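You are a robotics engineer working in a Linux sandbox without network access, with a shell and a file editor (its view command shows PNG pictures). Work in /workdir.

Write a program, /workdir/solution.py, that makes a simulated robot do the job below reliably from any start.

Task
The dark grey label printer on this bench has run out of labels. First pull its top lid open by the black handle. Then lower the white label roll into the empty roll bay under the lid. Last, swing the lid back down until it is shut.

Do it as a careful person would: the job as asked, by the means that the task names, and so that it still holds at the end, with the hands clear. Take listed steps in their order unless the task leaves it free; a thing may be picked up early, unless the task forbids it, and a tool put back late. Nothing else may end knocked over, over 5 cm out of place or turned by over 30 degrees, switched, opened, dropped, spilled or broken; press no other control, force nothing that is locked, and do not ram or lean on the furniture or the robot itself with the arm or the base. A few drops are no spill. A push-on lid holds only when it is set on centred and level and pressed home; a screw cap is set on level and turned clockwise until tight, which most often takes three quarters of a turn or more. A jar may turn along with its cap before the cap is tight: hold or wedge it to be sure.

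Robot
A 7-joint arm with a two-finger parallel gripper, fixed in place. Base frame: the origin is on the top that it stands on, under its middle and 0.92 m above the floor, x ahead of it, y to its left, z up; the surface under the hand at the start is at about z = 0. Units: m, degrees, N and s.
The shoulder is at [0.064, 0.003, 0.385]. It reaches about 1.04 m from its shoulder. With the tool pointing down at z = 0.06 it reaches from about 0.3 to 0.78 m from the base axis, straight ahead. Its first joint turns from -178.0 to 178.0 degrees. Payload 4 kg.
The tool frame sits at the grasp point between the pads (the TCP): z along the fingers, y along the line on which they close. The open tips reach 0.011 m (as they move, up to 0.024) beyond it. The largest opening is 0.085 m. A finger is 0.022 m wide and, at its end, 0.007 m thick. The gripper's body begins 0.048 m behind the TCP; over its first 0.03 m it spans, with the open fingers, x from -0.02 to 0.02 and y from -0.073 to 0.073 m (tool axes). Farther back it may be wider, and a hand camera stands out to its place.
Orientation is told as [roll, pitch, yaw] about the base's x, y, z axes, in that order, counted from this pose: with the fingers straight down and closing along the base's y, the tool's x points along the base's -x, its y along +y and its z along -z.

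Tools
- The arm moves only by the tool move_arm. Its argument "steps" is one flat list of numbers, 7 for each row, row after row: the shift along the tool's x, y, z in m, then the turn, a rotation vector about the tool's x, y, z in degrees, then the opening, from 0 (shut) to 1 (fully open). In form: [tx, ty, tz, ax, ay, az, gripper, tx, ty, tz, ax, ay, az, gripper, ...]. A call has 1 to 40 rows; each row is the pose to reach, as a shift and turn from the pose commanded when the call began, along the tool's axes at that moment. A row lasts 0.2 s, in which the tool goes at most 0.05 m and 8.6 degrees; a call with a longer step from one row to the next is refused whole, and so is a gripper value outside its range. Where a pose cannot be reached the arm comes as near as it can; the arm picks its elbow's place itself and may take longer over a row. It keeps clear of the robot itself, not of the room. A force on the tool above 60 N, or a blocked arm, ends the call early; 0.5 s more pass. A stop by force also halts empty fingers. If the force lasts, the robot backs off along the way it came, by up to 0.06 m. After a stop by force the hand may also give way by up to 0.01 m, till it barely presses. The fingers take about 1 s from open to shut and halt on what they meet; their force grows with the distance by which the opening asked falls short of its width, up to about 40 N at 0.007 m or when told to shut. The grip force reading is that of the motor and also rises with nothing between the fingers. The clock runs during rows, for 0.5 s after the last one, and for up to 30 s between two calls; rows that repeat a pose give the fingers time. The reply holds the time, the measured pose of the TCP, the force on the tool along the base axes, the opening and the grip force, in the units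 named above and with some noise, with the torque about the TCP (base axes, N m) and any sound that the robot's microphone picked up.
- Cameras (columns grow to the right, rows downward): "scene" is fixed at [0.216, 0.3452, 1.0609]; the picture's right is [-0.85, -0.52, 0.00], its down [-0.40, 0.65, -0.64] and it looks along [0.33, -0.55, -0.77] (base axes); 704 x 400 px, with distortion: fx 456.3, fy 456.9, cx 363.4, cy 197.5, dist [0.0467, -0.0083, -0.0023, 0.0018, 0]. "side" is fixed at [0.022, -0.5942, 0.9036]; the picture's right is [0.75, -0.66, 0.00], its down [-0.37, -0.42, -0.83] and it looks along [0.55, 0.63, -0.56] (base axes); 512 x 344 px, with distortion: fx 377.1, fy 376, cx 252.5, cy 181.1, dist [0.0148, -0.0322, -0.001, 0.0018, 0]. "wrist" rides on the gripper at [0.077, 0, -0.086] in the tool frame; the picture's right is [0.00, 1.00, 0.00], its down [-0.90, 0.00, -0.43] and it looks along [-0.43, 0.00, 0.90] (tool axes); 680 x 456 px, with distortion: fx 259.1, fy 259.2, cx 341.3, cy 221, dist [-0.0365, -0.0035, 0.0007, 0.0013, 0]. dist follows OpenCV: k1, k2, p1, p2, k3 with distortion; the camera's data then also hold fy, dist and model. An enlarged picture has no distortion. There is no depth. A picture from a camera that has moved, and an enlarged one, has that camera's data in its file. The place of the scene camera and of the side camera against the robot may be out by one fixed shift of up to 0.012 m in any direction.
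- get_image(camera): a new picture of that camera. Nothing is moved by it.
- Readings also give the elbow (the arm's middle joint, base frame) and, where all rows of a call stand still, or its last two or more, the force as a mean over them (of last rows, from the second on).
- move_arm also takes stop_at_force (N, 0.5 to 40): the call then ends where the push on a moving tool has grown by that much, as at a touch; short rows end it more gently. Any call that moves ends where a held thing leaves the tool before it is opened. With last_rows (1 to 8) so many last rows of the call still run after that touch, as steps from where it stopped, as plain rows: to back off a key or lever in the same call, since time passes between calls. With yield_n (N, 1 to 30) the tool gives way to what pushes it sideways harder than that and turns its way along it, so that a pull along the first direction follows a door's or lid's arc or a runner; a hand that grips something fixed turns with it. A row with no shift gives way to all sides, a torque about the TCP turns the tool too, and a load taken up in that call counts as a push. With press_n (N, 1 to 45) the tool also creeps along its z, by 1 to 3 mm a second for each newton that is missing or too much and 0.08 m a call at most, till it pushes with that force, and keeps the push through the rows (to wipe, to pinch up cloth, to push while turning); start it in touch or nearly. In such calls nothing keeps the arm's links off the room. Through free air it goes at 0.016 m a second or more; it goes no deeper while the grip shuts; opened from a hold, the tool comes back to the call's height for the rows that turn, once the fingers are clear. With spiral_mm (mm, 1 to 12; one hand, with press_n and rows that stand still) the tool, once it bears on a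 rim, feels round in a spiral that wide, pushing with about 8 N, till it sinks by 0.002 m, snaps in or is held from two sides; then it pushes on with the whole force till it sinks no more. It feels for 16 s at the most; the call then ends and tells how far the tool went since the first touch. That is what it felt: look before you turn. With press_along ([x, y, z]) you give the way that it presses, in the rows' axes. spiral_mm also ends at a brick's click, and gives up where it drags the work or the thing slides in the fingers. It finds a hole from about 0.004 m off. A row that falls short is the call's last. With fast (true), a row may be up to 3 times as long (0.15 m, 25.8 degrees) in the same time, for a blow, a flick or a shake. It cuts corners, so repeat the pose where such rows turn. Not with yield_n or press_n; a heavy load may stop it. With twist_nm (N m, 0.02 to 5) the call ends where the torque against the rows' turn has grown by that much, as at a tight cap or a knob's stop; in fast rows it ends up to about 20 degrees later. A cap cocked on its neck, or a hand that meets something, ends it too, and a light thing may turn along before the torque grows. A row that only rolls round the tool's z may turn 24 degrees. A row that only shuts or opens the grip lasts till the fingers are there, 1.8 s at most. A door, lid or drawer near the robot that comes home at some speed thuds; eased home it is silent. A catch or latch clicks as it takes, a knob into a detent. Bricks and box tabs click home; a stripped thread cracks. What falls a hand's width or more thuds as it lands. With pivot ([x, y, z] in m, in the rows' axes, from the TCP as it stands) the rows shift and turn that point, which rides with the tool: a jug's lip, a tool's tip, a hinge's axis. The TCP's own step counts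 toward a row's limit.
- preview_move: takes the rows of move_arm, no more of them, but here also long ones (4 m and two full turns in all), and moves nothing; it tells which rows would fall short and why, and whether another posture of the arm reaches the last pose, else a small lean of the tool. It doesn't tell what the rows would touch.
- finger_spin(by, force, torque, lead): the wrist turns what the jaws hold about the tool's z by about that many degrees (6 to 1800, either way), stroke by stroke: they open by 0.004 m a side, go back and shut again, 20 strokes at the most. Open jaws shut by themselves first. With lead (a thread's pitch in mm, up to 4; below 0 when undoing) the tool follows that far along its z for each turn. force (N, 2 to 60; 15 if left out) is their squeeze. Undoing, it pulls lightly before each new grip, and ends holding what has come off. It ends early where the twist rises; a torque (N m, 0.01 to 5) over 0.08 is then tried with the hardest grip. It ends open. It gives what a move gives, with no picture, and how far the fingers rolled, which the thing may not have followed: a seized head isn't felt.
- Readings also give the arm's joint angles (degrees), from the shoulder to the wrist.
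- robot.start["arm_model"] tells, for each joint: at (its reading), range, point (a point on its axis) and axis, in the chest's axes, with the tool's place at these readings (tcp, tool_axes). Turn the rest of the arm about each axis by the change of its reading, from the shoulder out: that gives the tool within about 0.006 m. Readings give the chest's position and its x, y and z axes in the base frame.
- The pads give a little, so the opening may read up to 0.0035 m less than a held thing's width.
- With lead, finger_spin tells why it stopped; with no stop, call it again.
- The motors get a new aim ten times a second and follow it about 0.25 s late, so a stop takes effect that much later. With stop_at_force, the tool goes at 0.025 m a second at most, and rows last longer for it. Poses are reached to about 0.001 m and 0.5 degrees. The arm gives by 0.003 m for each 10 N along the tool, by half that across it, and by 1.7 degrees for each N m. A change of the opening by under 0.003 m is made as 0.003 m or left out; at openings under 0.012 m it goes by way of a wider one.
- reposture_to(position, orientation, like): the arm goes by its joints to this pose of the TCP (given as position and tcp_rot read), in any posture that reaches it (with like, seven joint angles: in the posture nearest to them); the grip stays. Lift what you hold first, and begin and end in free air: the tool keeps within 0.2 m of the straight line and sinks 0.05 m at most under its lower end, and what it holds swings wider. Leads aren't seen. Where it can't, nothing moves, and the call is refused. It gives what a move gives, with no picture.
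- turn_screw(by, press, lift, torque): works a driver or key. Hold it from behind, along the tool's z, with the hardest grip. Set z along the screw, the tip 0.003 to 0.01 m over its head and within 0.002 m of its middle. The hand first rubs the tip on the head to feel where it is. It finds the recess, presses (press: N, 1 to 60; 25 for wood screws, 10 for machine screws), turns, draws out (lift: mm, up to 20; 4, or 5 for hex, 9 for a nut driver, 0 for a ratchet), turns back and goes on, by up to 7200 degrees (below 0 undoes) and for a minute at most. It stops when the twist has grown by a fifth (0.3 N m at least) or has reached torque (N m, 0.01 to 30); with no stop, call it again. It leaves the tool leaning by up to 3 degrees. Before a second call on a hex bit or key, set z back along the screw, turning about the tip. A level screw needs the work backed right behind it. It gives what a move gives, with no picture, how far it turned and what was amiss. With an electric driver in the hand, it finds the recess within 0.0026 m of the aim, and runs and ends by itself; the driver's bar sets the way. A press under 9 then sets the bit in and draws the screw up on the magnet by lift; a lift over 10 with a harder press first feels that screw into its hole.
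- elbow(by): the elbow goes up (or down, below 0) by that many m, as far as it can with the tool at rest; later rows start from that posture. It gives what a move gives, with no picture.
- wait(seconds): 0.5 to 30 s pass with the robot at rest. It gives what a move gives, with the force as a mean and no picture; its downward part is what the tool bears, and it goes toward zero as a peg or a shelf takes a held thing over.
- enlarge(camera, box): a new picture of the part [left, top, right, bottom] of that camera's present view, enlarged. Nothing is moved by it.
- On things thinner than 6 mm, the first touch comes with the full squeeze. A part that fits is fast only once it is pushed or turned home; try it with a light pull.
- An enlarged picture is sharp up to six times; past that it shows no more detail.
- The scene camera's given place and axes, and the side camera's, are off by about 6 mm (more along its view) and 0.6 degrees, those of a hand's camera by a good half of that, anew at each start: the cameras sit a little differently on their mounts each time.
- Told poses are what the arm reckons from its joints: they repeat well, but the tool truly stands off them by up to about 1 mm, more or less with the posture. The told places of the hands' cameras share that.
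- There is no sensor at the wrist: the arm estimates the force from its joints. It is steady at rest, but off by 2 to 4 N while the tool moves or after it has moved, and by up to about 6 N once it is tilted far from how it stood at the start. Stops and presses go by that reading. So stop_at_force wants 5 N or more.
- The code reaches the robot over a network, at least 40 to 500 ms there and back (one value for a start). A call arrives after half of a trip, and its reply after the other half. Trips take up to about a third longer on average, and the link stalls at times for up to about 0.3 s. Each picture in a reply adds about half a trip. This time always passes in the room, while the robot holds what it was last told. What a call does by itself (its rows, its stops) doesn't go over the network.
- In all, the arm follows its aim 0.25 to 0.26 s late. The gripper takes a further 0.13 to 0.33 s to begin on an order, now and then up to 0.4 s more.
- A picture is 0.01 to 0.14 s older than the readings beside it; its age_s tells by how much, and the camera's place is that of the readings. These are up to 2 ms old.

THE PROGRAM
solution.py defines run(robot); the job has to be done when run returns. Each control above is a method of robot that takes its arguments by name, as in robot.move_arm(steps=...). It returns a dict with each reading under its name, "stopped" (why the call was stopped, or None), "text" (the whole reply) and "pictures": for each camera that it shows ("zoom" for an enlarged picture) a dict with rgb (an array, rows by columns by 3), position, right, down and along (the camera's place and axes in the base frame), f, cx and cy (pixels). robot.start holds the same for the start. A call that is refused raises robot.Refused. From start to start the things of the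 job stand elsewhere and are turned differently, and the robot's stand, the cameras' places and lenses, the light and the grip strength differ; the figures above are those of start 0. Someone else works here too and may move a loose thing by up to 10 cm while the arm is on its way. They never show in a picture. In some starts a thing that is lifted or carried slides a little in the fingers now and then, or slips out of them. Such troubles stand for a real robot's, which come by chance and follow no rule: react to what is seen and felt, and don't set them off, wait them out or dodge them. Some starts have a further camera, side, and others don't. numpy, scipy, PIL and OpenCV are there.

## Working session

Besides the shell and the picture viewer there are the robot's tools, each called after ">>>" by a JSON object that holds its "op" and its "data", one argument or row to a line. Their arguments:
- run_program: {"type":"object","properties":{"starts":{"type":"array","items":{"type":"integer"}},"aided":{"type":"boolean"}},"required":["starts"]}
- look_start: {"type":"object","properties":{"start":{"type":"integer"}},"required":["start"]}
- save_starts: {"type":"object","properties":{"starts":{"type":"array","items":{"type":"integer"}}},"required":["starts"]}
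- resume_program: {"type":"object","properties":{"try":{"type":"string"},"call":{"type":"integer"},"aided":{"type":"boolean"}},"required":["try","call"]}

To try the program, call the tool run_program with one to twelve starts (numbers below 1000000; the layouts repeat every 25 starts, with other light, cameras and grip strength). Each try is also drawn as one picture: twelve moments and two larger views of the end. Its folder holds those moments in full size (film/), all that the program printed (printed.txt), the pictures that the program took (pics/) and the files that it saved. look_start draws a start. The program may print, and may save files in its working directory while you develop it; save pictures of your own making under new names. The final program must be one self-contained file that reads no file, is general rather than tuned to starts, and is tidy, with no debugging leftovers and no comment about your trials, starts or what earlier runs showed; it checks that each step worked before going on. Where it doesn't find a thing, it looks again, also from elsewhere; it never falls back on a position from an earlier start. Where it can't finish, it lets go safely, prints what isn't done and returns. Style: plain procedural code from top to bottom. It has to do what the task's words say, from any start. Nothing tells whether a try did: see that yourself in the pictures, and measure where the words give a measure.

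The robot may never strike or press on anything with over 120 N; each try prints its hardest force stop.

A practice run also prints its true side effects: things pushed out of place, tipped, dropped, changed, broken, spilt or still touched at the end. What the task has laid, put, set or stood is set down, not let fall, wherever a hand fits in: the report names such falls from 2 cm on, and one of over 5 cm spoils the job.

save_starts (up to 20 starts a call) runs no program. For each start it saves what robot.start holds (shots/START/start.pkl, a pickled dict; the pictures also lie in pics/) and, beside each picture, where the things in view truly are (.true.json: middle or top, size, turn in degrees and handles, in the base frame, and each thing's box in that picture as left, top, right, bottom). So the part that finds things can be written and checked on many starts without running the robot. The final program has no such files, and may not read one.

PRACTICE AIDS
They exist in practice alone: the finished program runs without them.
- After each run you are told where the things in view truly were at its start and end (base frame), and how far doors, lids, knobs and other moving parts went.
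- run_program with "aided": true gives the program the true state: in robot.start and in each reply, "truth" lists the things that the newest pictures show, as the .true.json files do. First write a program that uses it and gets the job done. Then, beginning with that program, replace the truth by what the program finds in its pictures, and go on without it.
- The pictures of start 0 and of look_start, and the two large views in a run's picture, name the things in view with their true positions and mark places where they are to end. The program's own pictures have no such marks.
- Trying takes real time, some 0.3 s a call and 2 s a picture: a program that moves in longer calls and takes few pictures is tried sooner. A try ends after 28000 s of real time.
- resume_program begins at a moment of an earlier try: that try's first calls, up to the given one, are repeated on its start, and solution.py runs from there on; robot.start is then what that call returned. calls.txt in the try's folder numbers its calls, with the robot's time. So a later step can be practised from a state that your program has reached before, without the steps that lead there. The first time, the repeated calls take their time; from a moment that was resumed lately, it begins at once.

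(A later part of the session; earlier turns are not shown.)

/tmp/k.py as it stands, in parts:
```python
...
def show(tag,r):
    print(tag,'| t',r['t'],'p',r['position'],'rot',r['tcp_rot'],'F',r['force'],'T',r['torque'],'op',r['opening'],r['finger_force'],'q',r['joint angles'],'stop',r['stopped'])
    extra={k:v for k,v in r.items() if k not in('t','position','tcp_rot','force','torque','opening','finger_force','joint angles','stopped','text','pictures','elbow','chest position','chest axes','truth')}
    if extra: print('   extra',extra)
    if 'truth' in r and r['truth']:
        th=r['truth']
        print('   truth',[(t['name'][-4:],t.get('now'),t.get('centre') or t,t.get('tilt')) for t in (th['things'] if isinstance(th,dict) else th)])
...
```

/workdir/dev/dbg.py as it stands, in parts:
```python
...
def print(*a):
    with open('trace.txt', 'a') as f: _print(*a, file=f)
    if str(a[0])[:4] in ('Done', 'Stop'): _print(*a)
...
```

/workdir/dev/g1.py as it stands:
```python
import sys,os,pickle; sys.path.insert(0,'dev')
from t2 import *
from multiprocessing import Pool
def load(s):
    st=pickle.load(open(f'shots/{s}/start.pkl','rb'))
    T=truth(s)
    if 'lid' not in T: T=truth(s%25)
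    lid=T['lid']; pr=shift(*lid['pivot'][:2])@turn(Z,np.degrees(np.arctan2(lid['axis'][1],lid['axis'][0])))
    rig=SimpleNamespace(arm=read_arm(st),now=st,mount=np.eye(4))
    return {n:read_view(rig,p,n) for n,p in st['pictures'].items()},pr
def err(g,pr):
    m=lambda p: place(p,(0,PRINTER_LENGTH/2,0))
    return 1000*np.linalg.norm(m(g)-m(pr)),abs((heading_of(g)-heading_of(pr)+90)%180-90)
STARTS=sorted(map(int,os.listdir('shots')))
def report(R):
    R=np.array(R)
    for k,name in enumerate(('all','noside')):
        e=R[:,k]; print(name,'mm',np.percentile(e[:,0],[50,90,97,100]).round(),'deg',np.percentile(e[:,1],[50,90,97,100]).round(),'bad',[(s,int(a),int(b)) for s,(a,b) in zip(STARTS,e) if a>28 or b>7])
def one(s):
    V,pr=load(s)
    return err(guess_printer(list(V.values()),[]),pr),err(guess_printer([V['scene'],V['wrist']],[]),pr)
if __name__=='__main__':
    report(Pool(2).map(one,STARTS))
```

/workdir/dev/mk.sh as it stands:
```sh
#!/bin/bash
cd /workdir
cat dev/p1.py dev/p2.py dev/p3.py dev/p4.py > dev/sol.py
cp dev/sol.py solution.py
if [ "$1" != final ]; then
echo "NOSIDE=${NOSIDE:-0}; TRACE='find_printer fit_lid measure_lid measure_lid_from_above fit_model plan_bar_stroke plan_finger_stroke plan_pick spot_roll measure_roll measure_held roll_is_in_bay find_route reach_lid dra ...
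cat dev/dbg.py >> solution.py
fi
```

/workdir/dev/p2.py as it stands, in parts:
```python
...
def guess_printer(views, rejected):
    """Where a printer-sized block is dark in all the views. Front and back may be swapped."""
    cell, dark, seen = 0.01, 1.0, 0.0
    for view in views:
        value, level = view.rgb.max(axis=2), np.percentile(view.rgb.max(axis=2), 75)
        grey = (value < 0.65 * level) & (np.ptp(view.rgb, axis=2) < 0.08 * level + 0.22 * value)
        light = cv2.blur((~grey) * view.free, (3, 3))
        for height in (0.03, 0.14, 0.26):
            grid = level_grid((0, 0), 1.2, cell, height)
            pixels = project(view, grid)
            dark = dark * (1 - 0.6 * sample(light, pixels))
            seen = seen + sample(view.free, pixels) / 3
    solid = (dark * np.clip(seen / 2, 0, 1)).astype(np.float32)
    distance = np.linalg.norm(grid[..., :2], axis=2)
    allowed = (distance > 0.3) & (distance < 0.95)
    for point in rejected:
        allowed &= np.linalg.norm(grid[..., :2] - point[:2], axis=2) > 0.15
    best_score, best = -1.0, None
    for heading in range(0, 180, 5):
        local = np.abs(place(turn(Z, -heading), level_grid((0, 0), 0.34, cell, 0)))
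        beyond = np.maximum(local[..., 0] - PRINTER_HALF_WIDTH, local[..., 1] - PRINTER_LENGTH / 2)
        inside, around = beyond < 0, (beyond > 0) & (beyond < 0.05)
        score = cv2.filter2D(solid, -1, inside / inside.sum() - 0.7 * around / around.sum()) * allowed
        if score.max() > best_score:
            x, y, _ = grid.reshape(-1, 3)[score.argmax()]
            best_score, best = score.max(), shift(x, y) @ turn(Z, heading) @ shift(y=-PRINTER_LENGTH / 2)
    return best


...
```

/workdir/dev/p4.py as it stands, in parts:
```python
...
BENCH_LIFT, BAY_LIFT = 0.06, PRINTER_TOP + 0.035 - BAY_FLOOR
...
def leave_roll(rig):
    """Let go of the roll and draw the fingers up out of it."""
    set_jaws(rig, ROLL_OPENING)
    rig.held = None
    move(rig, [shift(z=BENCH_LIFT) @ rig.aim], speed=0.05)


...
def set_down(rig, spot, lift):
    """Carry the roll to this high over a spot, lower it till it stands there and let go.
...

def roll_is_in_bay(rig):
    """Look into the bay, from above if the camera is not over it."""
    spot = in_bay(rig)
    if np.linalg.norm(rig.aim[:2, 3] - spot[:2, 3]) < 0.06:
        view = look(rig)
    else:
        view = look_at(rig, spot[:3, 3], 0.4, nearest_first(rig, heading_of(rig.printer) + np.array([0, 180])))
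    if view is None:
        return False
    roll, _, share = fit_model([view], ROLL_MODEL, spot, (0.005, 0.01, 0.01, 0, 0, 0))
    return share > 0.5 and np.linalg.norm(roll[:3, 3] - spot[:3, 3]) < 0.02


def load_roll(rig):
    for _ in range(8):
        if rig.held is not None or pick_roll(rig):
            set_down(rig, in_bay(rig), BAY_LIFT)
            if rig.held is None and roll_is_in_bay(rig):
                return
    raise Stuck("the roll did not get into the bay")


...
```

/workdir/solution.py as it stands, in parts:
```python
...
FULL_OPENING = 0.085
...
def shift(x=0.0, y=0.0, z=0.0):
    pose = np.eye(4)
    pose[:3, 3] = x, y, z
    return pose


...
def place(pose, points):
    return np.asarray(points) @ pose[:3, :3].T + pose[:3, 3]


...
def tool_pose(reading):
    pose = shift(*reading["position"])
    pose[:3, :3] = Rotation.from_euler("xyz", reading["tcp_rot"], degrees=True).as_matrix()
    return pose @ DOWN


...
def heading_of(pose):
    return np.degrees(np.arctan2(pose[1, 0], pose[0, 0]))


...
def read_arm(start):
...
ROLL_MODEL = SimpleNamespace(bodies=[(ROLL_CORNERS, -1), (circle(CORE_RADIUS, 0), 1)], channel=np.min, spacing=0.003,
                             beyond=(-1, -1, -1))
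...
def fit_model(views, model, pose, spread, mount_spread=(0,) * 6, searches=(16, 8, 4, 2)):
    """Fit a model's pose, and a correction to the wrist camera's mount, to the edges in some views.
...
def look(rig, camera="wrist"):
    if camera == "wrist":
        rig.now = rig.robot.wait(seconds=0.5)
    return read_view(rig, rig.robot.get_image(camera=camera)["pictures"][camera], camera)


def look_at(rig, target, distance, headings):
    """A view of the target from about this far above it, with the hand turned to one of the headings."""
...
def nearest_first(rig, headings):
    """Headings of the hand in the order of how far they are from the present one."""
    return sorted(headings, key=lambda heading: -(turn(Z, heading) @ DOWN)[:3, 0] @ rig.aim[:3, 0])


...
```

```bash
cd /workdir; cp dev/p2.py dev/p2.bak; for cfg in "0.6 0.07" "0.55 0.065" "0.65 0.07"; do set -- $cfg; cp dev/p2.bak dev/p2.py; sed -i "s/np.percentile(view.rgb.max(axis=2), 75)/np.percentile(view.rgb.max(axis=2), 92)/; s/value < 0.65 \* level/value < $1 * level/; s/< 0.08 \* level/< $2 * level/" dev/p2.py; dev/mk.sh final; echo $cfg; OMP_NUM_THREADS=1 python3 dev/g1.py | tail -2; done
```

```text
0.6 0.07
all mm [ 9. 17. 21. 25.] deg [0. 0. 0. 0.] bad []
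noside mm [ 9. 19. 22. 25.] deg [0. 0. 0. 5.] bad []
0.55 0.065
all mm [ 9. 17. 21. 25.] deg [0. 0. 0. 0.] bad []
noside mm [ 9. 19. 23. 48.] deg [0. 0. 0. 5.] bad [(177, 47, 0)]
0.65 0.07
all mm [ 9. 17. 21. 25.] deg [0. 0. 0. 0.] bad []
noside mm [ 9. 19. 22. 25.] deg [0. 0. 0. 5.] bad []
```

```bash
cd /workdir; cp dev/p2.bak dev/p2.py; rm dev/p2.bak; sed -i "s/np.percentile(view.rgb.max(axis=2), 75)/np.percentile(view.rgb.max(axis=2), 92)/; s/value < 0.65 \* level/value < 0.62 * level/; s/< 0.08 \* level/< 0.07 * level/" dev/p2.py; dev/mk.sh; OMP_NUM_THREADS=1 python3 dev/g1.py | tail -2; cat dev/dbg.py; cat dev/sum.py
```

```text
all mm [ 9. 17. 21. 25.] deg [0. 0. 0. 0.] bad []
noside mm [ 9. 19. 22. 25.] deg [0. 0. 0. 5.] bad []


# ======== development tracing (not part of the final program)
_print = print
def print(*a):
    with open('trace.txt', 'a') as f: _print(*a, file=f)
    if str(a[0])[:4] in ('Done', 'Stop'): _print(*a)
import time as _time, functools as _ft
np.set_printoptions(precision=4, suppress=True, linewidth=200)
def _fmt(v):
    if isinstance(v, np.ndarray) and v.shape == (4, 4): return 'pose' + str(as_step(v).round(4))
    if isinstance(v, np.ndarray): return (str(v.round(3)) if v.size < 7 else str(v.round().astype(int).tolist())) if v.size < 50 else 'arr'
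    if isinstance(v, SimpleNamespace): return 'view' if hasattr(v, 'rgb') else str({k: ({n: round(float(c.cell_contents)) for n, c in zip(x.__code__.co_freevars, x.__closure__) if n in ('lean', 'tilt', 'side')} if k == 'hold' else _fmt(x)) for k, x in vars(v).items()})
    if isinstance(v, (tuple, list)): return '(' + ', '.join(_fmt(x) for x in v) + ')'
    if isinstance(v, (float, np.floating)): return f'{v:.3f}'
    return str(v)
def _trace(name):
    fn = globals()[name]
    @_ft.wraps(fn)
    def w(*a, **k):
        t = _time.process_time(); out = fn(*a, **k); t = _time.process_time() - t
        if name != 'fit_model': print(f'# {name} -> {_fmt(out)}' + (f' [{t:.1f}s]' if t > 1 else ''))
        elif a[1] is ROLL_MODEL or a[1] is PRINTER_MODEL: print(f'# share {"roll" if a[1] is ROLL_MODEL else "printer"} {out[2]:.2f}')
        if name.startswith('measure_lid'): print(f'#   lidnow {a[0].lid:.1f}')
        if name == 'find_printer': print('#   printer', _fmt(a[0].printer), 'mount', _fmt(a[0].mount))
        if name == 'measure_held' and a[0].held is not None: print('#   held', _fmt(a[0].held @ DOWN))
        return out
    globals()[name] = w
for _n in TRACE: _trace(_n)
import pickle as _pk
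_look = look
def look(rig, camera='wrist'):
    v = _look(rig, camera)
    with open('views.pkl', 'ab') as f:
        _pk.dump(dict(n=rig.robot.n, cam=camera, rgb=v.rgb.astype(np.uint8), free=v.free.astype(bool), pose=v.pose, lens=v.lens, distortion=v.distortion,
                      truth=dict(rig.robot.last), printer=rig.printer, held=rig.held, lid=rig.lid, tool=tool_pose(rig.now), opening=rig.now['opening']), f)
    return v
class _Robot:
    def __init__(s, r): s.r = r; s.start = dict(r.start, pictures={k: v for k, v in r.start['pictures'].items() if not (NOSIDE and k == 'side')}); s.Refused = r.Refused; s.n = 0; s.last = {}
    def __getattr__(s, name):
        def call(**k):
            s.n += 1
            try: r = getattr(s.r, name)(**k)
            except s.Refused as e: print(s.n, name, 'REFUSED', e); raise
            msg = f'{s.n} {name[:6]}'
            if 'position' in r and name != 'wait':
                msg += f" t{r['t']} p{r['position']} r{r['tcp_rot']} F{r['force']} op{r['opening']}/{r['finger_force']} q{[round(v) for v in r['joint angles']]}"
            ex = {a: b for a, b in r.items() if a not in ('t','position','tcp_rot','force','torque','opening','finger_force','joint angles','stopped','text','pictures','elbow','chest position','chest axes','truth','mean force') and 'joints allow' not in a and 'stopped' not in a}
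            if r.get('stopped'): msg += ' STOP ' + r['stopped'][:110]
            if ex: msg += ' ' + str(ex)
            for t in r.get('truth') or []:
                key = t['name'].split()[-1]
                val = t['now'] if key == 'lid' else (t['centre'], t['tilt'], t.get('yaw')) if key == 'roll' else None
                if val is not None and s.last.get(key) != val: s.last[key] = val; msg += f' TRUE {key} {val}'
            if name not in ('wait','get_image') or 'TRUE' in msg: print(msg)
            return r
        return call
_run = run
def run(robot):
    for t in robot.start.get('truth') or []: print('TRUE', {k: v for k, v in t.items() if k in ('name', 'pivot', 'axis', 'centre')})
    _run(_Robot(robot))

import sys,re,glob,ast
import numpy as np
for run in sorted(glob.glob(sys.argv[1]),key=lambda r:int(r.split('start')[1])):
    f=glob.glob(run+'/**/trace.txt',recursive=True)
    if not f: print(run,'no trace'); continue
    L=open(f[0]).read().split('\n'); out=[]; lid=None; roll=None; piv=None; held=False; lastp=None; rel=[]; shares=[]
    for l in L:
        if l.startswith('TRUE') and 'pivot' in l: d=ast.literal_eval(l[5:]); piv=d['pivot']; ang=np.degrees(np.arctan2(d['axis'][1],d['axis'][0]))
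        m=re.search(r' p(\[[^]]*\])',l)
        if m: lastp=np.array(ast.literal_eval(m.group(1)))
        m=re.search(r'TRUE lid (\S+)',l)
        if m: lid=float(m.group(1))
        m=re.search(r'op([\d.]+)/([\d.]+)',l)
        if m: held=0.03<float(m.group(1))<0.05 and float(m.group(2))>10; ff=m.group(2)
        m=re.search(r'TRUE roll (\(.*\))',l)
        if m:
            r=ast.literal_eval(m.group(1))
            if held: rel.append(f"{1000*(lastp[2]-r[0][2]-0.052):.0f}"+(f"/{r[1]}°" if r[1]>1 else ''))
            elif roll is not None and np.linalg.norm(np.array(r[0])-roll[0])>0.012 and not washeld: out.append(f"MOVED@{l.split()[0]} {roll[0]}->{r[0]} tilt{r[1]}")
            roll=r; washeld=held
        if l.startswith('#   printer') and piv:
            v=[float(x) for x in re.findall(r'-?[\d.]+(?:e-?\d+)?',l)]; out.append(f"P err {1000*(v[0]-piv[0]):.1f},{1000*(v[1]-piv[1]):.1f},{1000*v[2]:.1f},{v[5]-ang:.2f}°")
        if l.startswith('# fit_lid'): fl=re.findall(r'-?[\d.]+',l); nf=locals().get('nf',0)+1; best=max(locals().get('best',(0,0)),(float(fl[0]),float(fl[1])))
        if l.startswith('#   lidnow') and nf: out.append(f"lid {lid}:{l.split()[-1]}({best[0]:.2f}{',hi' if nf>1 else ''})"); nf=0; best=(0,0)
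        if l.startswith('# share roll'): shares.append(l.split()[-1][1:])
        if 'STOP' in l and 'changed by as much' not in l: out.append('STOP@'+l.split()[0]+' '+l.split('STOP')[1][:40])
        if 'out of reach' in l: out.append('SHORT@'+l.split()[0])
        if 'REFUSED' in l: out.append('REFUSED@'+l.split()[0])
        if re.match(r'# (find_route|measure_roll|reach_lid|measure_lid|measure_lid_from_above|measure_held|roll_is_in_bay|plan_finger_stroke) -> (None|False)',l): out.append(l[2:].replace(' -> ','='))
        if l.startswith('# draw_in'): out.append('drawn')
        if l.startswith('Stop'): out.append(l)
    print(run[5:],'|',' | '.join(out),'| grip',' '.join(rel),'| sh',' '.join(shares))
```

>>> {"op": "run_program", "data": {
  "starts": [100,101,102,103,104,105,106,107,108,109,110,111],
  "aided": true
}}

```text
start 100: the program ran to its end; ended at 156 s after 70 calls; force stops 0; side effects: none; picture: runs/022_start100/film.png
truly, at the start (base frame, m): invoice label printer lid middle [0.65, -0.08, 0.261], turned to -0.0 degrees (shut 0.0, open 100.0); label roll middle [0.423, -0.077, 0.052], turned 135.0 degrees
truly, at the end (base frame, m): invoice label printer lid middle [0.65, -0.08, 0.261], turned to -0.0 degrees (shut 0.0, open 100.0); label roll middle [0.651, -0.091, 0.142], turned 72.0 degrees
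truly, parts that move: invoice label printer lid turns from 0 (shut) to 100 (open) degrees: -0 at the start, -0 to 91.9 on the way, -0 at the end
Done: the roll stands in the bay and the lid is shut.

start 101: the program ran to its end; ended at 168 s after 71 calls; force stops 0; side effects: none; picture: runs/022_start101/film.png
truly, at the start (base frame, m): invoice label printer lid middle [0.516, 0.403, 0.261], turned to -0.0 degrees (shut 0.0, open 100.0); label roll middle [0.29, -0.13, 0.052], turned -123.0 degrees
truly, at the end (base frame, m): invoice label printer lid middle [0.516, 0.403, 0.261], turned to -0.0 degrees (shut 0.0, open 100.0); label roll middle [0.522, 0.395, 0.142], turned 29.0 degrees
truly, parts that move: invoice label printer lid turns from 0 (shut) to 100 (open) degrees: -0 at the start, -0 to 91.2 on the way, -0 at the end
Done: the roll stands in the bay and the lid is shut.

start 102: the program ran to its end; ended at 172 s after 68 calls; force stops 0; side effects: none; picture: runs/022_start102/film.png
truly, at the start (base frame, m): invoice label printer lid middle [0.587, 0.191, 0.261], turned to -0.0 degrees (shut 0.0, open 100.0); label roll middle [0.324, 0.058, 0.052], turned -71.0 degrees
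truly, at the end (base frame, m): invoice label printer lid middle [0.587, 0.191, 0.261], turned to -0.0 degrees (shut 0.0, open 100.0); label roll middle [0.595, 0.183, 0.142], turned 50.0 degrees
truly, parts that move: invoice label printer lid turns from 0 (shut) to 100 (open) degrees: -0 at the start, -0 to 88 on the way, -0 at the end
Done: the roll stands in the bay and the lid is shut.

start 103: the program ran to its end; ended at 189 s after 84 calls; force stops 0; side effects: none; picture: runs/022_start103/film.png
truly, at the start (base frame, m): invoice label printer lid middle [0.445, 0.304, 0.261], turned to -0.0 degrees (shut 0.0, open 100.0); label roll middle [0.685, 0.15, 0.052], turned -170.0 degrees
truly, at the end (base frame, m): invoice label printer lid middle [0.445, 0.304, 0.261], turned to -0.0 degrees (shut 0.0, open 100.0); label roll middle [0.455, 0.314, 0.142], turned 129.0 degrees
truly, parts that move: invoice label printer lid turns from 0 (shut) to 100 (open) degrees: -0 at the start, -0 to 91.5 on the way, -0 at the end; invoice label printer print button slides from 0 (shut) to 4 (open) mm: -0 at the start, -0 to -0 on the way, -0 at the end; invoice label printer power switch turns from 0 (shut) to 90 (open) degrees: -0 at the start, -0 to -0 on the way, -0 at the end
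Done: the roll stands in the bay and the lid is shut.

start 104: the program ran to its end; ended at 216 s after 84 calls; force stops 0; side effects: none; picture: runs/022_start104/film.png
truly, at the start (base frame, m): invoice label printer lid middle [0.657, 0.191, 0.261], turned to -0.0 degrees (shut 0.0, open 100.0); label roll middle [0.515, -0.106, 0.052], turned 125.0 degrees
truly, at the end (base frame, m): invoice label printer lid middle [0.657, 0.191, 0.261], turned to -0.0 degrees (shut 0.0, open 100.0); label roll middle [0.664, 0.184, 0.142], turned -174.0 degrees
truly, parts that move: invoice label printer lid turns from 0 (shut) to 100 (open) degrees: -0 at the start, -0 to 90.8 on the way, -0 at the end
Done: the roll stands in the bay and the lid is shut.

start 105: the program ran to its end; ended at 193 s after 84 calls; force stops 0; side effects: none; picture: runs/022_start105/film.png
truly, at the start (base frame, m): invoice label printer lid middle [0.53, 0.1, 0.261], turned to -0.0 degrees (shut 0.0, open 100.0); label roll middle [0.571, -0.28, 0.052], turned 158.0 degrees
truly, at the end (base frame, m): invoice label printer lid middle [0.53, 0.1, 0.261], turned to -0.0 degrees (shut 0.0, open 100.0); label roll middle [0.542, 0.1, 0.142], turned 99.0 degrees
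truly, parts that move: invoice label printer lid turns from 0 (shut) to 100 (open) degrees: -0 at the start, -0 to 91.3 on the way, -0 at the end
Done: the roll stands in the bay and the lid is shut.

start 106: the program ran to its end; ended at 230 s after 95 calls; force stops 0; side effects: none; picture: runs/022_start106/film.png
truly, at the start (base frame, m): invoice label printer lid middle [0.516, -0.233, 0.261], turned to -0.0 degrees (shut 0.0, open 100.0); label roll middle [0.008, -0.814, 0.052], turned -9.0 degrees
truly, at the end (base frame, m): invoice label printer lid middle [0.516, -0.233, 0.261], turned to -0.0 degrees (shut 0.0, open 100.0); label roll middle [0.524, -0.241, 0.142], turned 80.0 degrees
truly, parts that move: invoice label printer lid turns from 0 (shut) to 100 (open) degrees: -0 at the start, -0 to 91 on the way, -0 at the end; invoice label printer power switch turns from 0 (shut) to 90 (open) degrees: -0 at the start, -0 to -0 on the way, -0 at the end
Done: the roll stands in the bay and the lid is shut.

start 107: the program ran to its end; ended at 213 s after 84 calls; force stops 0; side effects: none; picture: runs/022_start107/film.png
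truly, at the start (base frame, m): invoice label printer lid middle [0.445, 0.304, 0.261], turned to -0.0 degrees (shut 0.0, open 100.0); label roll middle [0.59, 0.016, 0.052], turned 172.0 degrees
truly, at the end (base frame, m): invoice label printer lid middle [0.445, 0.304, 0.261], turned to -0.0 degrees (shut 0.0, open 100.0); label roll middle [0.454, 0.312, 0.142], turned 128.0 degrees
truly, parts that move: invoice label printer lid turns from 0 (shut) to 100 (open) degrees: -0 at the start, -0 to 90.7 on the way, -0 at the end; invoice label printer print button slides from 0 (shut) to 4 (open) mm: -0 at the start, -0 to -0 on the way, -0 at the end; invoice label printer power switch turns from 0 (shut) to 90 (open) degrees: -0 at the start, -0 to -0 on the way, -0 at the end
Done: the roll stands in the bay and the lid is shut.

start 108: the program ran to its end; ended at 154 s after 67 calls; force stops 0; side effects: none; picture: runs/022_start108/film.png
truly, at the start (base frame, m): invoice label printer lid middle [0.545, -0.375, 0.261], turned to -0.0 degrees (shut 0.0, open 100.0); label roll middle [0.382, 0.069, 0.052], turned 30.0 degrees
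truly, at the end (base frame, m): invoice label printer lid middle [0.545, -0.375, 0.261], turned to -0.0 degrees (shut 0.0, open 100.0); label roll middle [0.536, -0.382, 0.142], turned 16.0 degrees
truly, parts that move: invoice label printer lid turns from 0 (shut) to 100 (open) degrees: -0 at the start, -0 to 91.5 on the way, -0 at the end; invoice label printer print button slides from 0 (shut) to 4 (open) mm: -0 at the start, -0 to -0 on the way, -0 at the end; invoice label printer power switch turns from 0 (shut) to 90 (open) degrees: -0 at the start, -0 to -0 on the way, -0 at the end
Done: the roll stands in the bay and the lid is shut.

start 109: the program ran to its end; ended at 177 s after 82 calls; force stops 0; side effects: none; picture: runs/022_start109/film.png
truly, at the start (base frame, m): invoice label printer lid middle [0.445, 0.304, 0.261], turned to -0.0 degrees (shut 0.0, open 100.0); label roll middle [0.745, -0.05, 0.052], turned -175.0 degrees
truly, at the end (base frame, m): invoice label printer lid middle [0.445, 0.304, 0.261], turned to -0.0 degrees (shut 0.0, open 100.0); label roll middle [0.454, 0.312, 0.142], turned -39.0 degrees
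truly, parts that move: invoice label printer lid turns from 0 (shut) to 100 (open) degrees: -0 at the start, -0 to 90.7 on the way, -0 at the end; invoice label printer power switch turns from 0 (shut) to 90 (open) degrees: -0 at the start, -0 to -0 on the way, -0 at the end
Done: the roll stands in the bay and the lid is shut.

start 110: the program ran to its end; ended at 193 s after 82 calls; force stops 0; side effects: none; picture: runs/022_start110/film.png
truly, at the start (base frame, m): invoice label printer lid middle [0.445, 0.304, 0.261], turned to -0.0 degrees (shut 0.0, open 100.0); label roll middle [0.581, -0.197, 0.052], turned -83.0 degrees
truly, at the end (base frame, m): invoice label printer lid middle [0.445, 0.304, 0.261], turned to -0.0 degrees (shut 0.0, open 100.0); label roll middle [0.455, 0.312, 0.142], turned 67.0 degrees
truly, parts that move: invoice label printer lid turns from 0 (shut) to 100 (open) degrees: -0 at the start, -0 to 90.5 on the way, -0 at the end; invoice label printer power switch turns from 0 (shut) to 90 (open) degrees: -0 at the start, -0 to -0 on the way, -0 at the end
Done: the roll stands in the bay and the lid is shut.

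start 111: the program ran to its end; ended at 212 s after 98 calls; force stops 0; side effects: none; picture: runs/022_start111/film.png
truly, at the start (base frame, m): invoice label printer lid middle [0.304, 0.516, 0.261], turned to -0.0 degrees (shut 0.0, open 100.0); label roll middle [0.837, -0.059, 0.052], turned -60.0 degrees
truly, at the end (base frame, m): invoice label printer lid middle [0.304, 0.516, 0.261], turned to -0.0 degrees (shut 0.0, open 100.0); label roll middle [0.311, 0.524, 0.142], turned 26.0 degrees
truly, parts that move: invoice label printer lid turns from 0 (shut) to 100 (open) degrees: -0 at the start, -0 to 90.8 on the way, -0 at the end; invoice label printer power switch turns from 0 (shut) to 90 (open) degrees: -0 at the start, -0 to -0 on the way, -0 at the end
Done: the roll stands in the bay and the lid is shut.
```

```bash
cd /workdir; python3 dev/sum.py 'runs/022*'
```

```text
022_start100 | P err 1.5,-0.2,0.6,0.17° | lid 91.7:92.0(0.85) | lid -0.0:0.0(0.89,hi) | grip -15 -14 -14 -14 -9 -9 -9 -9 | sh .00 .92 .97 .95 .78
022_start101 | P err -0.9,0.4,1.2,-0.19° | lid 91.1:91.6(0.76) | lid -0.0:0.0(0.87,hi) | grip -13 -14 -13 -13/2° -13 -14 -15/2° -16/2° -13 -13 | sh .97 .82 .64 .88 .87
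022_start102 | P err -0.1,-0.5,0.6,0.17° | lid 87.9:88.1(0.66) | lid -0.0:0.0(0.58,hi) | grip -13 -14 -13 -13 -14 -14 -14 -13 | sh .00 .97 .88 .89 .83
022_start103 | P err 0.8,-0.1,0.6,-0.28° | lid 69.9:69.8(0.95,hi) | lid 91.5:91.9(0.66) | lid 63.4:63.1(0.86) | lid -0.0:0.3(0.70,hi) | grip -14 -14 -14 -8 -3 3/2° 2 2 | sh .00 .97 .96 .75 .79
022_start104 | P err -1.3,-0.9,0.3,-0.21° | lid 77.5:77.8(0.85) | lid 90.8:90.8(0.92) | lid 70.7:70.8(0.87) | lid -0.0:0.3(0.66,hi) | grip -14 -14 -14 -14 -14 -14 -14 -14 -14 | sh .00 .85 .92 .93 .78
022_start105 | P err -0.5,0.9,0.4,0.32° | lid 69.6:69.9(0.53) | lid 91.3:91.5(0.94) | lid 62.8:62.8(0.80) | lid -0.0:0.4(0.76,hi) | grip -14 -13 -14 -14 -14 -13 -14 -13 | sh .00 .97 .95 .95 .76
022_start106 | P err -2.3,-1.0,0.5,-0.54° | lid 69.7:70.0(0.64) | lid 91.0:90.8(0.82) | drawn | lid 64.2:64.5(0.77) | lid -0.0:0.4(0.54,hi) | grip -4 -1 -13 -13 -14 -13 -13 -13 -14 -13 | sh .00 .99 .00 .96 .96 .96 .83
022_start107 | P err -2.6,0.2,-0.3,0.05° | lid 69.5:69.5(0.85,hi) | lid 90.7:90.9(0.93) | lid 64.3:64.3(0.88) | lid -0.0:0.7(0.67,hi) | grip -14 -15 -15 -15 -14 -14 | sh .00 .87 .96 .96 .82
022_start108 | P err 0.1,0.4,0.5,-0.04° | lid 91.5:91.6(0.81) | lid -0.0:0.0(0.89,hi) | grip -14 -14 -14 -14 -14 -15 -14 | sh .68 .88 .97 .96 .79
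022_start109 | P err -1.9,1.5,-0.4,0.31° | lid 69.8:70.0(0.63) | lid 90.7:90.9(0.95) | lid 64.3:64.3(0.86) | lid -0.0:0.1(0.80,hi) | grip -15 -16 -15 -9 -8 -9 -9 -9 | sh .00 .92 .89 .86 .80
022_start110 | P err 0.5,0.0,-0.2,-0.01° | lid 69.9:70.1(0.72) | lid 90.5:90.7(0.93) | lid 64.0:63.9(0.94) | lid -0.0:1.1(0.67,hi) | grip -14 -15 -18/7° -25/15° -14 -14 -14 | sh .00 .95 .95 .94 .80
022_start111 | P err -3.4,-0.7,0.1,0.47° | lid 65.5:66.0(0.59) | lid 90.7:91.0(0.59) | drawn | lid 60.3:60.4(0.81) | lid -0.0:0.4(0.62,hi) | grip -9 -7 -14 -14 -14 -14 -9 -7 -7 -0 | sh .00 .96 .00 .88 .95 .89 .83
```

View /workdir/runs/022_start111/film.png

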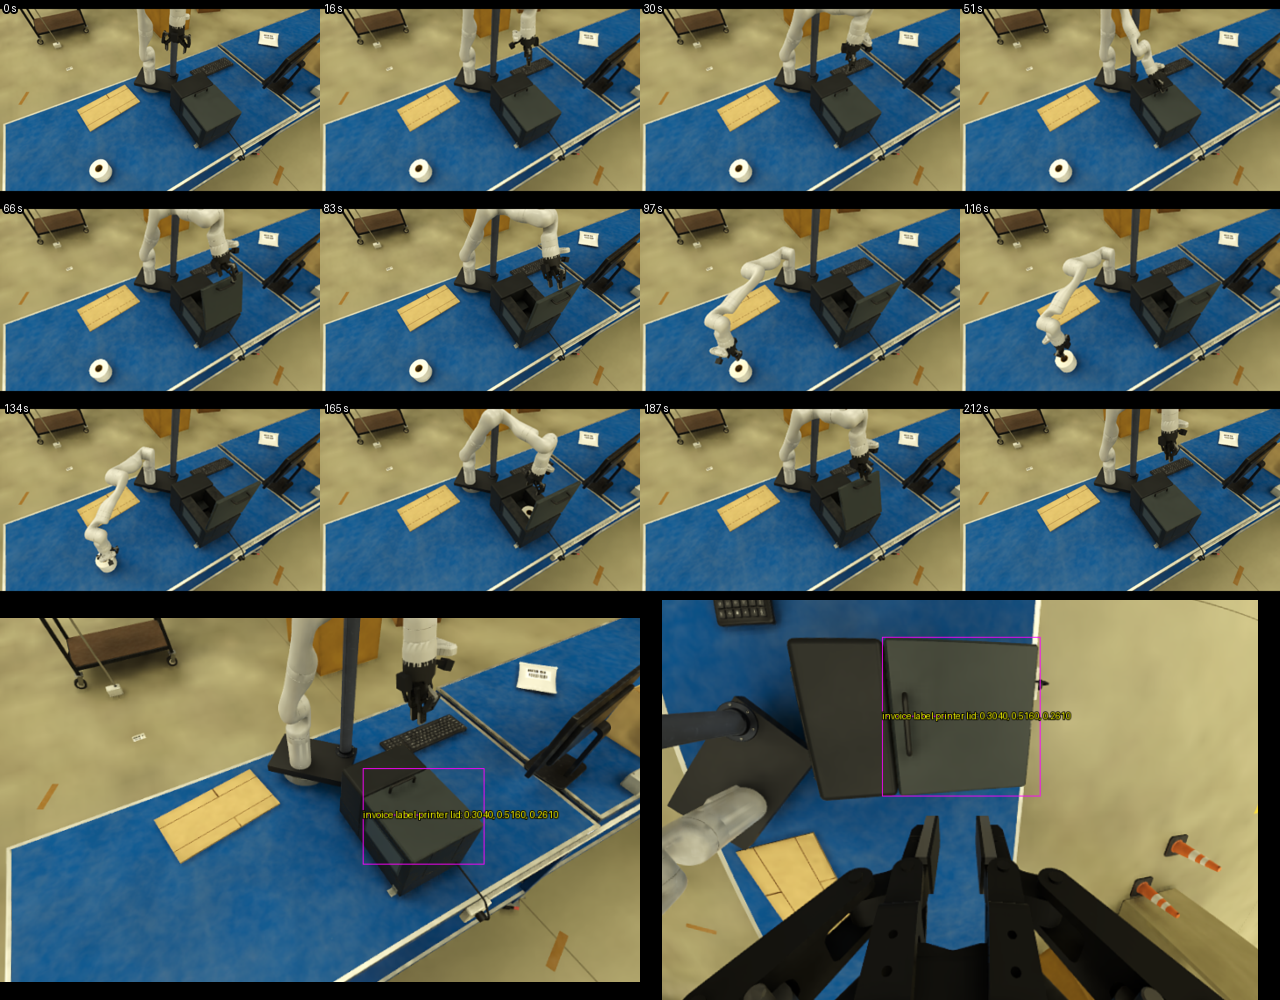

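```bash
cd /workdir; f=$(find runs/022_start110 -name trace.txt); grep -n "plan_pick" $f; sed -n '/plan_pick/,/roll_is_in_bay/p' $f | cut -c1-260
```

```text
53:# plan_pick -> (pose[  0.5821  -0.1965   0.1036   0.       0.     -15.    ], 180, 0, [-17, 49, 0, 82, 0, 50, 2])
# plan_pick -> (pose[  0.5821  -0.1965   0.1036   0.       0.     -15.    ], 180, 0, [-17, 49, 0, 82, 0, 50, 2])
# find_route -> ([-17, 49, 0, 82, 0, 50, 2])
40 repost t100.9 p[0.5917, -0.1616, 0.1498] r[0.2, -0.1, 165.1] F[0.5, -0.1, 0.7] op0.0527/0.1 q[-17, 49, 0, 82, 0, 50, 2]
# spot_roll -> None
# share roll 0.95
# measure_roll -> pose[  0.5824  -0.1958   0.1026   0.       0.     -15.    ]
43 move_a t103.8 p[0.5915, -0.1611, 0.1351] r[0.2, -0.1, 165.0] F[-0.1, 1.4, 1.5] op0.0527/0.0 q[-17, 50, 0, 82, 0, 48, 2]
44 move_a t106.4 p[0.5917, -0.1618, 0.0894] r[0.2, -0.1, 165.0] F[0.2, -0.3, 2.8] op0.0527/0.0 q[-17, 54, 0, 83, 0, 43, 2]
45 move_a t108.5 p[0.5917, -0.1619, 0.0897] r[0.3, -0.1, 164.8] F[-0.9, -1.6, 2.8] op0.0384/37.9 q[-17, 54, 0, 83, 0, 43, 2] TRUE roll ([0.582, -0.196, 0.052], 0, -83.0)
46 move_a t110.4 p[0.5917, -0.1614, 0.1494] r[-0.2, -0.1, 164.9] F[1.3, 0.7, -4.8] op0.0384/38.2 q[-17, 49, 0, 82, 0, 50, 2] TRUE roll ([0.582, -0.195, 0.112], 0, -83.0)
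# share roll 0.95
# measure_held -> True
#   held pose[  0.0006   0.0344  -0.012   -0.1573   0.1407 179.9999]
# find_route -> [[38, 8, 0, 80, 0, 78, 97], [38, 23, 0, 80, 0, 78, 97]]
49 repost t115.8 p[0.587, 0.0973, 0.3466] r[5.2, 4.8, -119.9] F[-0.3, 0.2, -6.6] op0.0384/38.2 q[10, 28, -1, 80, 0, 64, 49] TRUE roll ([0.622, 0.08, 0.313], 7, -8.0)
50 repost t119.2 p[0.4148, 0.2765, 0.5174] r[14.6, -1.7, -45.1] F[-0.7, 0.1, -4.6] op0.0384/38.1 q[37, 8, -1, 79, 0, 78, 97] TRUE roll ([0.446, 0.306, 0.49], 15, 68.0)
51 repost t120.8 p[0.4297, 0.2878, 0.3965] r[0.3, 0.2, -45.1] F[1.1, 0.1, -3.7] op0.0384/38.2 q[36, 22, -2, 80, 0, 77, 97] TRUE roll ([0.455, 0.312, 0.359], 0, 67.0)
# share roll 0.94
# measure_held -> True
#   held pose[   0.0005    0.0348   -0.0125    0.2807   -0.1552 -179.9997]
54 move_a t124.4 p[0.429, 0.2871, 0.366] r[-0.2, 0.2, -45.1] F[-0.8, 0.4, -5.0] op0.0384/38.1 q[36, 24, -2, 84, 1, 73, 97] TRUE roll ([0.454, 0.312, 0.328], 0, 67.0)
55 move_a t133.2 p[0.4296, 0.2876, 0.1797] r[-0.1, 0.2, -45.1] F[0.3, -1.8, -4.1] op0.0384/37.8 q[36, 37, -2, 100, 1, 43, 96] STOP stopped in row 7: the force on the tool changed by as much as was asked; the commanded pose now lies on the ro TRUE roll ([0.455,
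56 move_a t134.6 p[0.4297, 0.2877, 0.1798] r[-0.1, 0.2, -45.1] F[0.4, -0.3, 1.2] op0.0531/0.2 q[36, 37, -2, 100, 1, 43, 96]
57 move_a t136.5 p[0.4303, 0.2872, 0.2397] r[0.0, 0.2, -45.1] F[-0.2, 0.1, 1.4] op0.0531/0.0 q[36, 32, -3, 96, 2, 52, 96]
58 move_a t138.9 p[0.4294, 0.2871, 0.3966] r[-0.1, 0.2, -45.1] F[0.2, -1.3, 2.1] op0.0531/0.0 q[36, 23, -2, 80, 1, 78, 97]
# share roll 0.80
# roll_is_in_bay -> True
```

```bash
cd /workdir; python3 - <<'EOF'
p='dev/p4.py'; s=open(p).read()
old=s[s.index('def roll_is_in_bay(rig):'):s.index('def load_roll(rig):')]
new='''def shows_roll_at(view, spot):
    if view is None:
        return False
    roll, _, share = fit_model([view], ROLL_MODEL, spot, (0.005, 0.01, 0.01, 0, 0, 0))
    return share > 0.5 and np.linalg.norm(roll[:3, 3] - spot[:3, 3]) < 0.02


def roll_is_in_bay(rig):
    """Look into the bay from where the hand is, and again from above if the roll doesn't show."""
    spot, headings = in_bay(rig), nearest_first(rig, heading_of(rig.printer) + np.array([0, 180]))
    return shows_roll_at(look(rig), spot) or shows_roll_at(look_at(rig, spot[:3, 3], 0.4, headings), spot)


'''
s=s.replace(old,new)
old=s[s.index('def run(robot):'):]
new='''def let_go(rig):
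    """Stand a held roll back where it was taken or, failing that, on what lies below it."""
    if rig.held is not None:
        set_down(rig, rig.roll, BENCH_LIFT)
    if rig.held is not None:
        move(rig, [shift(z=-rig.aim[2, 3]) @ rig.aim], stop_at_force=10)
        leave_roll(rig)


def run(robot):
    start = robot.start
    rig = SimpleNamespace(robot=robot, now=start, aim=tool_pose(start), width=FULL_OPENING, arm=read_arm(start),
                          fixed_cameras=[name for name in start["pictures"] if name != "wrist"],
                          mount=np.eye(4), printer=None, lid=0.0, roll=None, held=None)
    steps = [("find the printer", find_printer), ("open the lid", open_lid),
             ("put the roll in the bay", load_roll), ("shut the lid", shut_lid)]
    for index, (_, step) in enumerate(steps):
        try:
            step(rig)
        except (Stuck, robot.Refused) as reason:
            print(f"Stopped: {reason}. Not done: {', '.join(name for name, _ in steps[index:])}.")
            let_go(rig)
            return
    print("Done: the roll stands in the bay and the lid is shut.")
'''
s=s.replace(old,new)
open(p,'w').write(s)
EOF
cat > dev/inject.py <<'EOF'

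# ======== fault injection (development only); the fault is chosen by the roll's layout
_FAULT = {}
_run2 = run
def run(robot):
    _FAULT['kind'] = KINDS[int(round(abs(robot.start['position'][0]) * 1e4)) % len(KINDS)]
    print('FAULT', _FAULT['kind'])
    _run2(robot)
def _drop(rig):
    _FAULT['kind'] = None
    w = rig.width; move(rig, [rig.aim], 0.056); move(rig, [rig.aim], w)
_move0 = move
def move(rig, poses, width=None, speed=0.15, **o):
    if _FAULT['kind'] == 'low' and rig.held is not None:
        _move0(rig, [shift(z=0.035) @ rig.aim], speed=0.06); _drop(rig); rig.aim = tool_pose(rig.now); return False
    return _move0(rig, poses, width, speed, **o)
_rep0 = reposture
def reposture(rig, pose, joints):
    if _FAULT['kind'] == 'mid' and rig.held is not None:
        _move0(rig, [shift(z=0.06) @ rig.aim], speed=0.06); _drop(rig); return False
    return _rep0(rig, pose, joints)
_find0 = find_roll
def find_roll(rig):
    r = _find0(rig)
    if _FAULT['kind'] == 'moved':
        _FAULT['kind'] = None
        d = r[:3, 3] - place(rig.printer, (0, 0.2, 0)); d[2] = 0; d = np.cross(Z, d) / np.linalg.norm(d)
        return shift(*0.1 * d) @ r
    return r
_bay0 = in_bay
def in_bay(rig):
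    return _bay0(rig) @ shift(y=0.2) if _FAULT['kind'] == 'blocked' and rig.held is not None else _bay0(rig)
EOF
dev/mk.sh; echo "KINDS=['low','mid','moved']" >> solution.py; cat dev/inject.py >> solution.py; python3 -c "import solution"
```

```text
(no output)
```

>>> {"op": "run_program", "data": {
  "starts": [125,126,127,128,129,130,132,133,135],
  "aided": true
}}

```text
start 125: the program ran to its end; ended at 195 s after 86 calls; force stops 0; side effects: none; picture: runs/023_start125/film.png
truly, at the start (base frame, m): invoice label printer lid middle [0.65, -0.08, 0.261], turned to -0.0 degrees (shut 0.0, open 100.0); label roll middle [0.423, -0.077, 0.052], turned 135.0 degrees
truly, at the end (base frame, m): invoice label printer lid middle [0.65, -0.08, 0.261], turned to -0.0 degrees (shut 0.0, open 100.0); label roll middle [0.649, -0.091, 0.142], turned 71.0 degrees
truly, parts that move: invoice label printer lid turns from 0 (shut) to 100 (open) degrees: -0 at the start, -0 to 91.4 on the way, -0 at the end
Done: the roll stands in the bay and the lid is shut.

start 126: the program ran to its end; ended at 227 s after 89 calls; force stops 0; side effects: none; picture: runs/023_start126/film.png
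truly, at the start (base frame, m): invoice label printer lid middle [0.516, 0.403, 0.261], turned to -0.0 degrees (shut 0.0, open 100.0); label roll middle [0.29, -0.13, 0.052], turned -123.0 degrees
truly, at the end (base frame, m): invoice label printer lid middle [0.516, 0.403, 0.261], turned to -0.0 degrees (shut 0.0, open 100.0); label roll middle [0.524, 0.395, 0.142], turned 36.0 degrees
truly, parts that move: invoice label printer lid turns from 0 (shut) to 100 (open) degrees: -0 at the start, -0 to 91.1 on the way, -0 at the end
Done: the roll stands in the bay and the lid is shut.

start 127: the program ran to its end; ended at 188 s after 93 calls; force stops 0; side effects: none; picture: runs/023_start127/film.png
truly, at the start (base frame, m): invoice label printer lid middle [0.587, 0.191, 0.261], turned to -0.0 degrees (shut 0.0, open 100.0); label roll middle [0.324, 0.058, 0.052], turned -71.0 degrees
truly, at the end (base frame, m): invoice label printer lid middle [0.587, 0.191, 0.261], turned to -0.0 degrees (shut 0.0, open 100.0); label roll middle [0.594, 0.185, 0.142], turned 78.0 degrees
truly, parts that move: invoice label printer lid turns from 0 (shut) to 100 (open) degrees: -0 at the start, -0 to 87.4 on the way, -0 at the end
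Done: the roll stands in the bay and the lid is shut.

start 128: the program ran to its end; ended at 231 s after 107 calls; force stops 0; side effects: none; picture: runs/023_start128/film.png
truly, at the start (base frame, m): invoice label printer lid middle [0.445, 0.304, 0.261], turned to -0.0 degrees (shut 0.0, open 100.0); label roll middle [0.684, 0.15, 0.052], turned -170.0 degrees
truly, at the end (base frame, m): invoice label printer lid middle [0.445, 0.304, 0.261], turned to -0.0 degrees (shut 0.0, open 100.0); label roll middle [0.453, 0.312, 0.142], turned -54.0 degrees
truly, parts that move: invoice label printer lid turns from 0 (shut) to 100 (open) degrees: -0 at the start, -0 to 90.7 on the way, -0 at the end; invoice label printer power switch turns from 0 (shut) to 90 (open) degrees: -0 at the start, -0 to -0 on the way, -0 at the end
Done: the roll stands in the bay and the lid is shut.

start 129: the program ran to its end; ended at 226 s after 109 calls; force stops 0; side effects: none; picture: runs/023_start129/film.png
truly, at the start (base frame, m): invoice label printer lid middle [0.657, 0.191, 0.261], turned to -0.0 degrees (shut 0.0, open 100.0); label roll middle [0.515, -0.106, 0.052], turned 125.0 degrees
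truly, at the end (base frame, m): invoice label printer lid middle [0.657, 0.191, 0.261], turned to -0.0 degrees (shut 0.0, open 100.0); label roll middle [0.666, 0.183, 0.142], turned 119.0 degrees
truly, parts that move: invoice label printer lid turns from 0 (shut) to 100 (open) degrees: -0 at the start, -0 to 90.6 on the way, -0 at the end
Done: the roll stands in the bay and the lid is shut.

start 130: the program ran to its end; ended at 244 s after 100 calls; force stops 0; side effects: none; picture: runs/023_start130/film.png
truly, at the start (base frame, m): invoice label printer lid middle [0.53, 0.1, 0.261], turned to -0.0 degrees (shut 0.0, open 100.0); label roll middle [0.571, -0.28, 0.052], turned 158.0 degrees
truly, at the end (base frame, m): invoice label printer lid middle [0.53, 0.1, 0.261], turned to -0.0 degrees (shut 0.0, open 100.0); label roll middle [0.541, 0.1, 0.142], turned 97.0 degrees
truly, parts that move: invoice label printer lid turns from 0 (shut) to 100 (open) degrees: -0 at the start, -0 to 90.9 on the way, -0 at the end
Done: the roll stands in the bay and the lid is shut.

start 132: the program ran to its end; ended at 216 s after 91 calls; force stops 0; side effects: none; picture: runs/023_start132/film.png
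truly, at the start (base frame, m): invoice label printer lid middle [0.445, 0.304, 0.261], turned to -0.0 degrees (shut 0.0, open 100.0); label roll middle [0.59, 0.016, 0.052], turned 172.0 degrees
truly, at the end (base frame, m): invoice label printer lid middle [0.445, 0.304, 0.261], turned to -0.0 degrees (shut 0.0, open 100.0); label roll middle [0.454, 0.311, 0.142], turned 127.0 degrees
truly, parts that move: invoice label printer lid turns from 0 (shut) to 100 (open) degrees: -0 at the start, -0 to 91.1 on the way, -0 at the end; invoice label printer power switch turns from 0 (shut) to 90 (open) degrees: -0 at the start, -0 to -0 on the way, -0 at the end
Done: the roll stands in the bay and the lid is shut.

start 133: the program ran to its end; ended at 158 s after 73 calls; force stops 0; side effects: none; picture: runs/023_start133/film.png
truly, at the start (base frame, m): invoice label printer lid middle [0.545, -0.375, 0.261], turned to -0.0 degrees (shut 0.0, open 100.0); label roll middle [0.382, 0.069, 0.052], turned 30.0 degrees
truly, at the end (base frame, m): invoice label printer lid middle [0.545, -0.375, 0.261], turned to -0.0 degrees (shut 0.0, open 100.0); label roll middle [0.538, -0.383, 0.142], turned 15.0 degrees
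truly, parts that move: invoice label printer lid turns from 0 (shut) to 100 (open) degrees: -0 at the start, -0 to 91.5 on the way, -0 at the end; invoice label printer print button slides from 0 (shut) to 4 (open) mm: -0 at the start, -0 to -0 on the way, -0 at the end; invoice label printer power switch turns from 0 (shut) to 90 (open) degrees: -0 at the start, -0 to -0 on the way, -0 at the end
Done: the roll stands in the bay and the lid is shut.

start 135: the program ran to its end; ended at 195 s after 90 calls; force stops 0; side effects: none; picture: runs/023_start135/film.png
truly, at the start (base frame, m): invoice label printer lid middle [0.445, 0.304, 0.261], turned to -0.0 degrees (shut 0.0, open 100.0); label roll middle [0.581, -0.197, 0.052], turned -83.0 degrees
truly, at the end (base frame, m): invoice label printer lid middle [0.445, 0.304, 0.261], turned to -0.0 degrees (shut 0.0, open 100.0); label roll middle [0.454, 0.313, 0.142], turned 66.0 degrees
truly, parts that move: invoice label printer lid turns from 0 (shut) to 100 (open) degrees: -0 at the start, -0 to 91.1 on the way, -0 at the end; invoice label printer power switch turns from 0 (shut) to 90 (open) degrees: -0 at the start, -0 to -0 on the way, -0 at the end
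Done: the roll stands in the bay and the lid is shut.
```

```bash
cd /workdir; for r in runs/023*; do echo $r $(grep -h FAULT $(find $r -name trace.txt)); done; python3 dev/sum.py 'runs/023*'
```

```text
runs/023_start125 FAULT low
runs/023_start126 FAULT low
runs/023_start127 FAULT mid
runs/023_start128 FAULT mid
runs/023_start129 FAULT mid
runs/023_start130 FAULT low
runs/023_start132 FAULT moved
runs/023_start133 FAULT moved
runs/023_start135 FAULT moved
023_start125 | P err 0.6,0.5,0.9,0.11° | lid 91.4:91.6(0.64) | measure_held=False | lid -0.0:0.0(0.90,hi) | grip -14 -14 -14 -14 -9 -3 -3 -4 -4 | sh .00 .90 .33 .00 .89 .94 .79 .88
023_start126 | P err -2.0,-0.4,-0.2,-0.16° | lid 91.0:91.1(0.76) | measure_held=False | lid -0.0:0.0(0.90,hi) | grip -14 -14 -14 -15 -14 -14 -7 -3 -2 -2 -4 -3 | sh .97 .77 .09 .96 .88 .85 .94 .86
023_start127 | P err -1.0,0.4,0.3,-0.22° | lid 87.2:87.8(0.78) | measure_held=False | roll_is_in_bay=False | lid -0.0:0.2(0.78,hi) | grip -14 -14 -15 -14 -14 -14 -14 -14 -13 -15 -15 -14 -14 | sh .00 .90 .95 .03 .00 .14 .00 .90 .95 .94 .83
023_start128 | P err -0.5,0.3,-0.3,0.12° | lid 69.5:69.9(0.52) | lid 90.7:91.0(0.93) | measure_held=False | roll_is_in_bay=False | lid 64.2:64.2(0.89) | lid -0.0:0.2(0.87,hi) | grip -14 -15 -16 -14 -15 -14 -15 -15 -15 -9 | sh .00 .89 .96 .22 .38 .01 .00 .89 .95 .95 .86
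023_start129 | P err -1.4,0.3,0.7,-0.27° | lid 77.6:77.9(0.89) | lid 90.6:90.7(0.93) | measure_held=False | roll_is_in_bay=False | lid 70.3:70.5(0.81) | lid -0.0:0.4(0.53,hi) | grip -14 -13 -14 -14 -14 -13 -13 -14 -14 -14 -13 -13 | sh .00 .91 .89 .03 .00 .00 .00 .87 .83 .92 .83
023_start130 | P err 0.1,-0.4,0.2,-0.16° | lid 69.7:69.9(0.49) | lid 90.9:91.1(0.93) | measure_held=False | lid 64.5:64.4(0.94) | lid -0.0:0.2(0.76,hi) | grip -14 -14 -14 -15 -14 -8 -10 -9 | sh .00 .97 .57 .00 .97 .99 .94 .79
023_start132 | P err 1.4,-2.1,-0.1,-0.41° | lid 69.8:69.7(0.95,hi) | lid 91.1:91.3(0.69) | measure_roll=None | lid 64.6:64.5(0.83) | lid -0.0:0.0(0.68,hi) | grip -14 -14 -14 -14 -13 -15 -14 | sh .00 .03 .00 .97 .97 .98 .79
023_start133 | P err 1.0,0.2,0.9,-0.29° | lid 91.4:91.8(0.81) | measure_roll=None | lid -0.0:0.0(0.92,hi) | grip -14 -14 -13 -14 -14 -14 -14 -14 -13 | sh .00 .00 .00 .94 .96 .95 .81
023_start135 | P err 0.0,0.2,0.3,-0.09° | lid 70.0:70.0(0.66) | lid 91.1:91.1(0.94) | measure_roll=None | lid 64.6:64.4(0.94) | lid -0.0:0.2(0.92,hi) | grip -13 -14 -14 -17/7° -24/15° -13 -13 -14 -13 | sh .00 .04 .00 .98 .94 .94 .81
```

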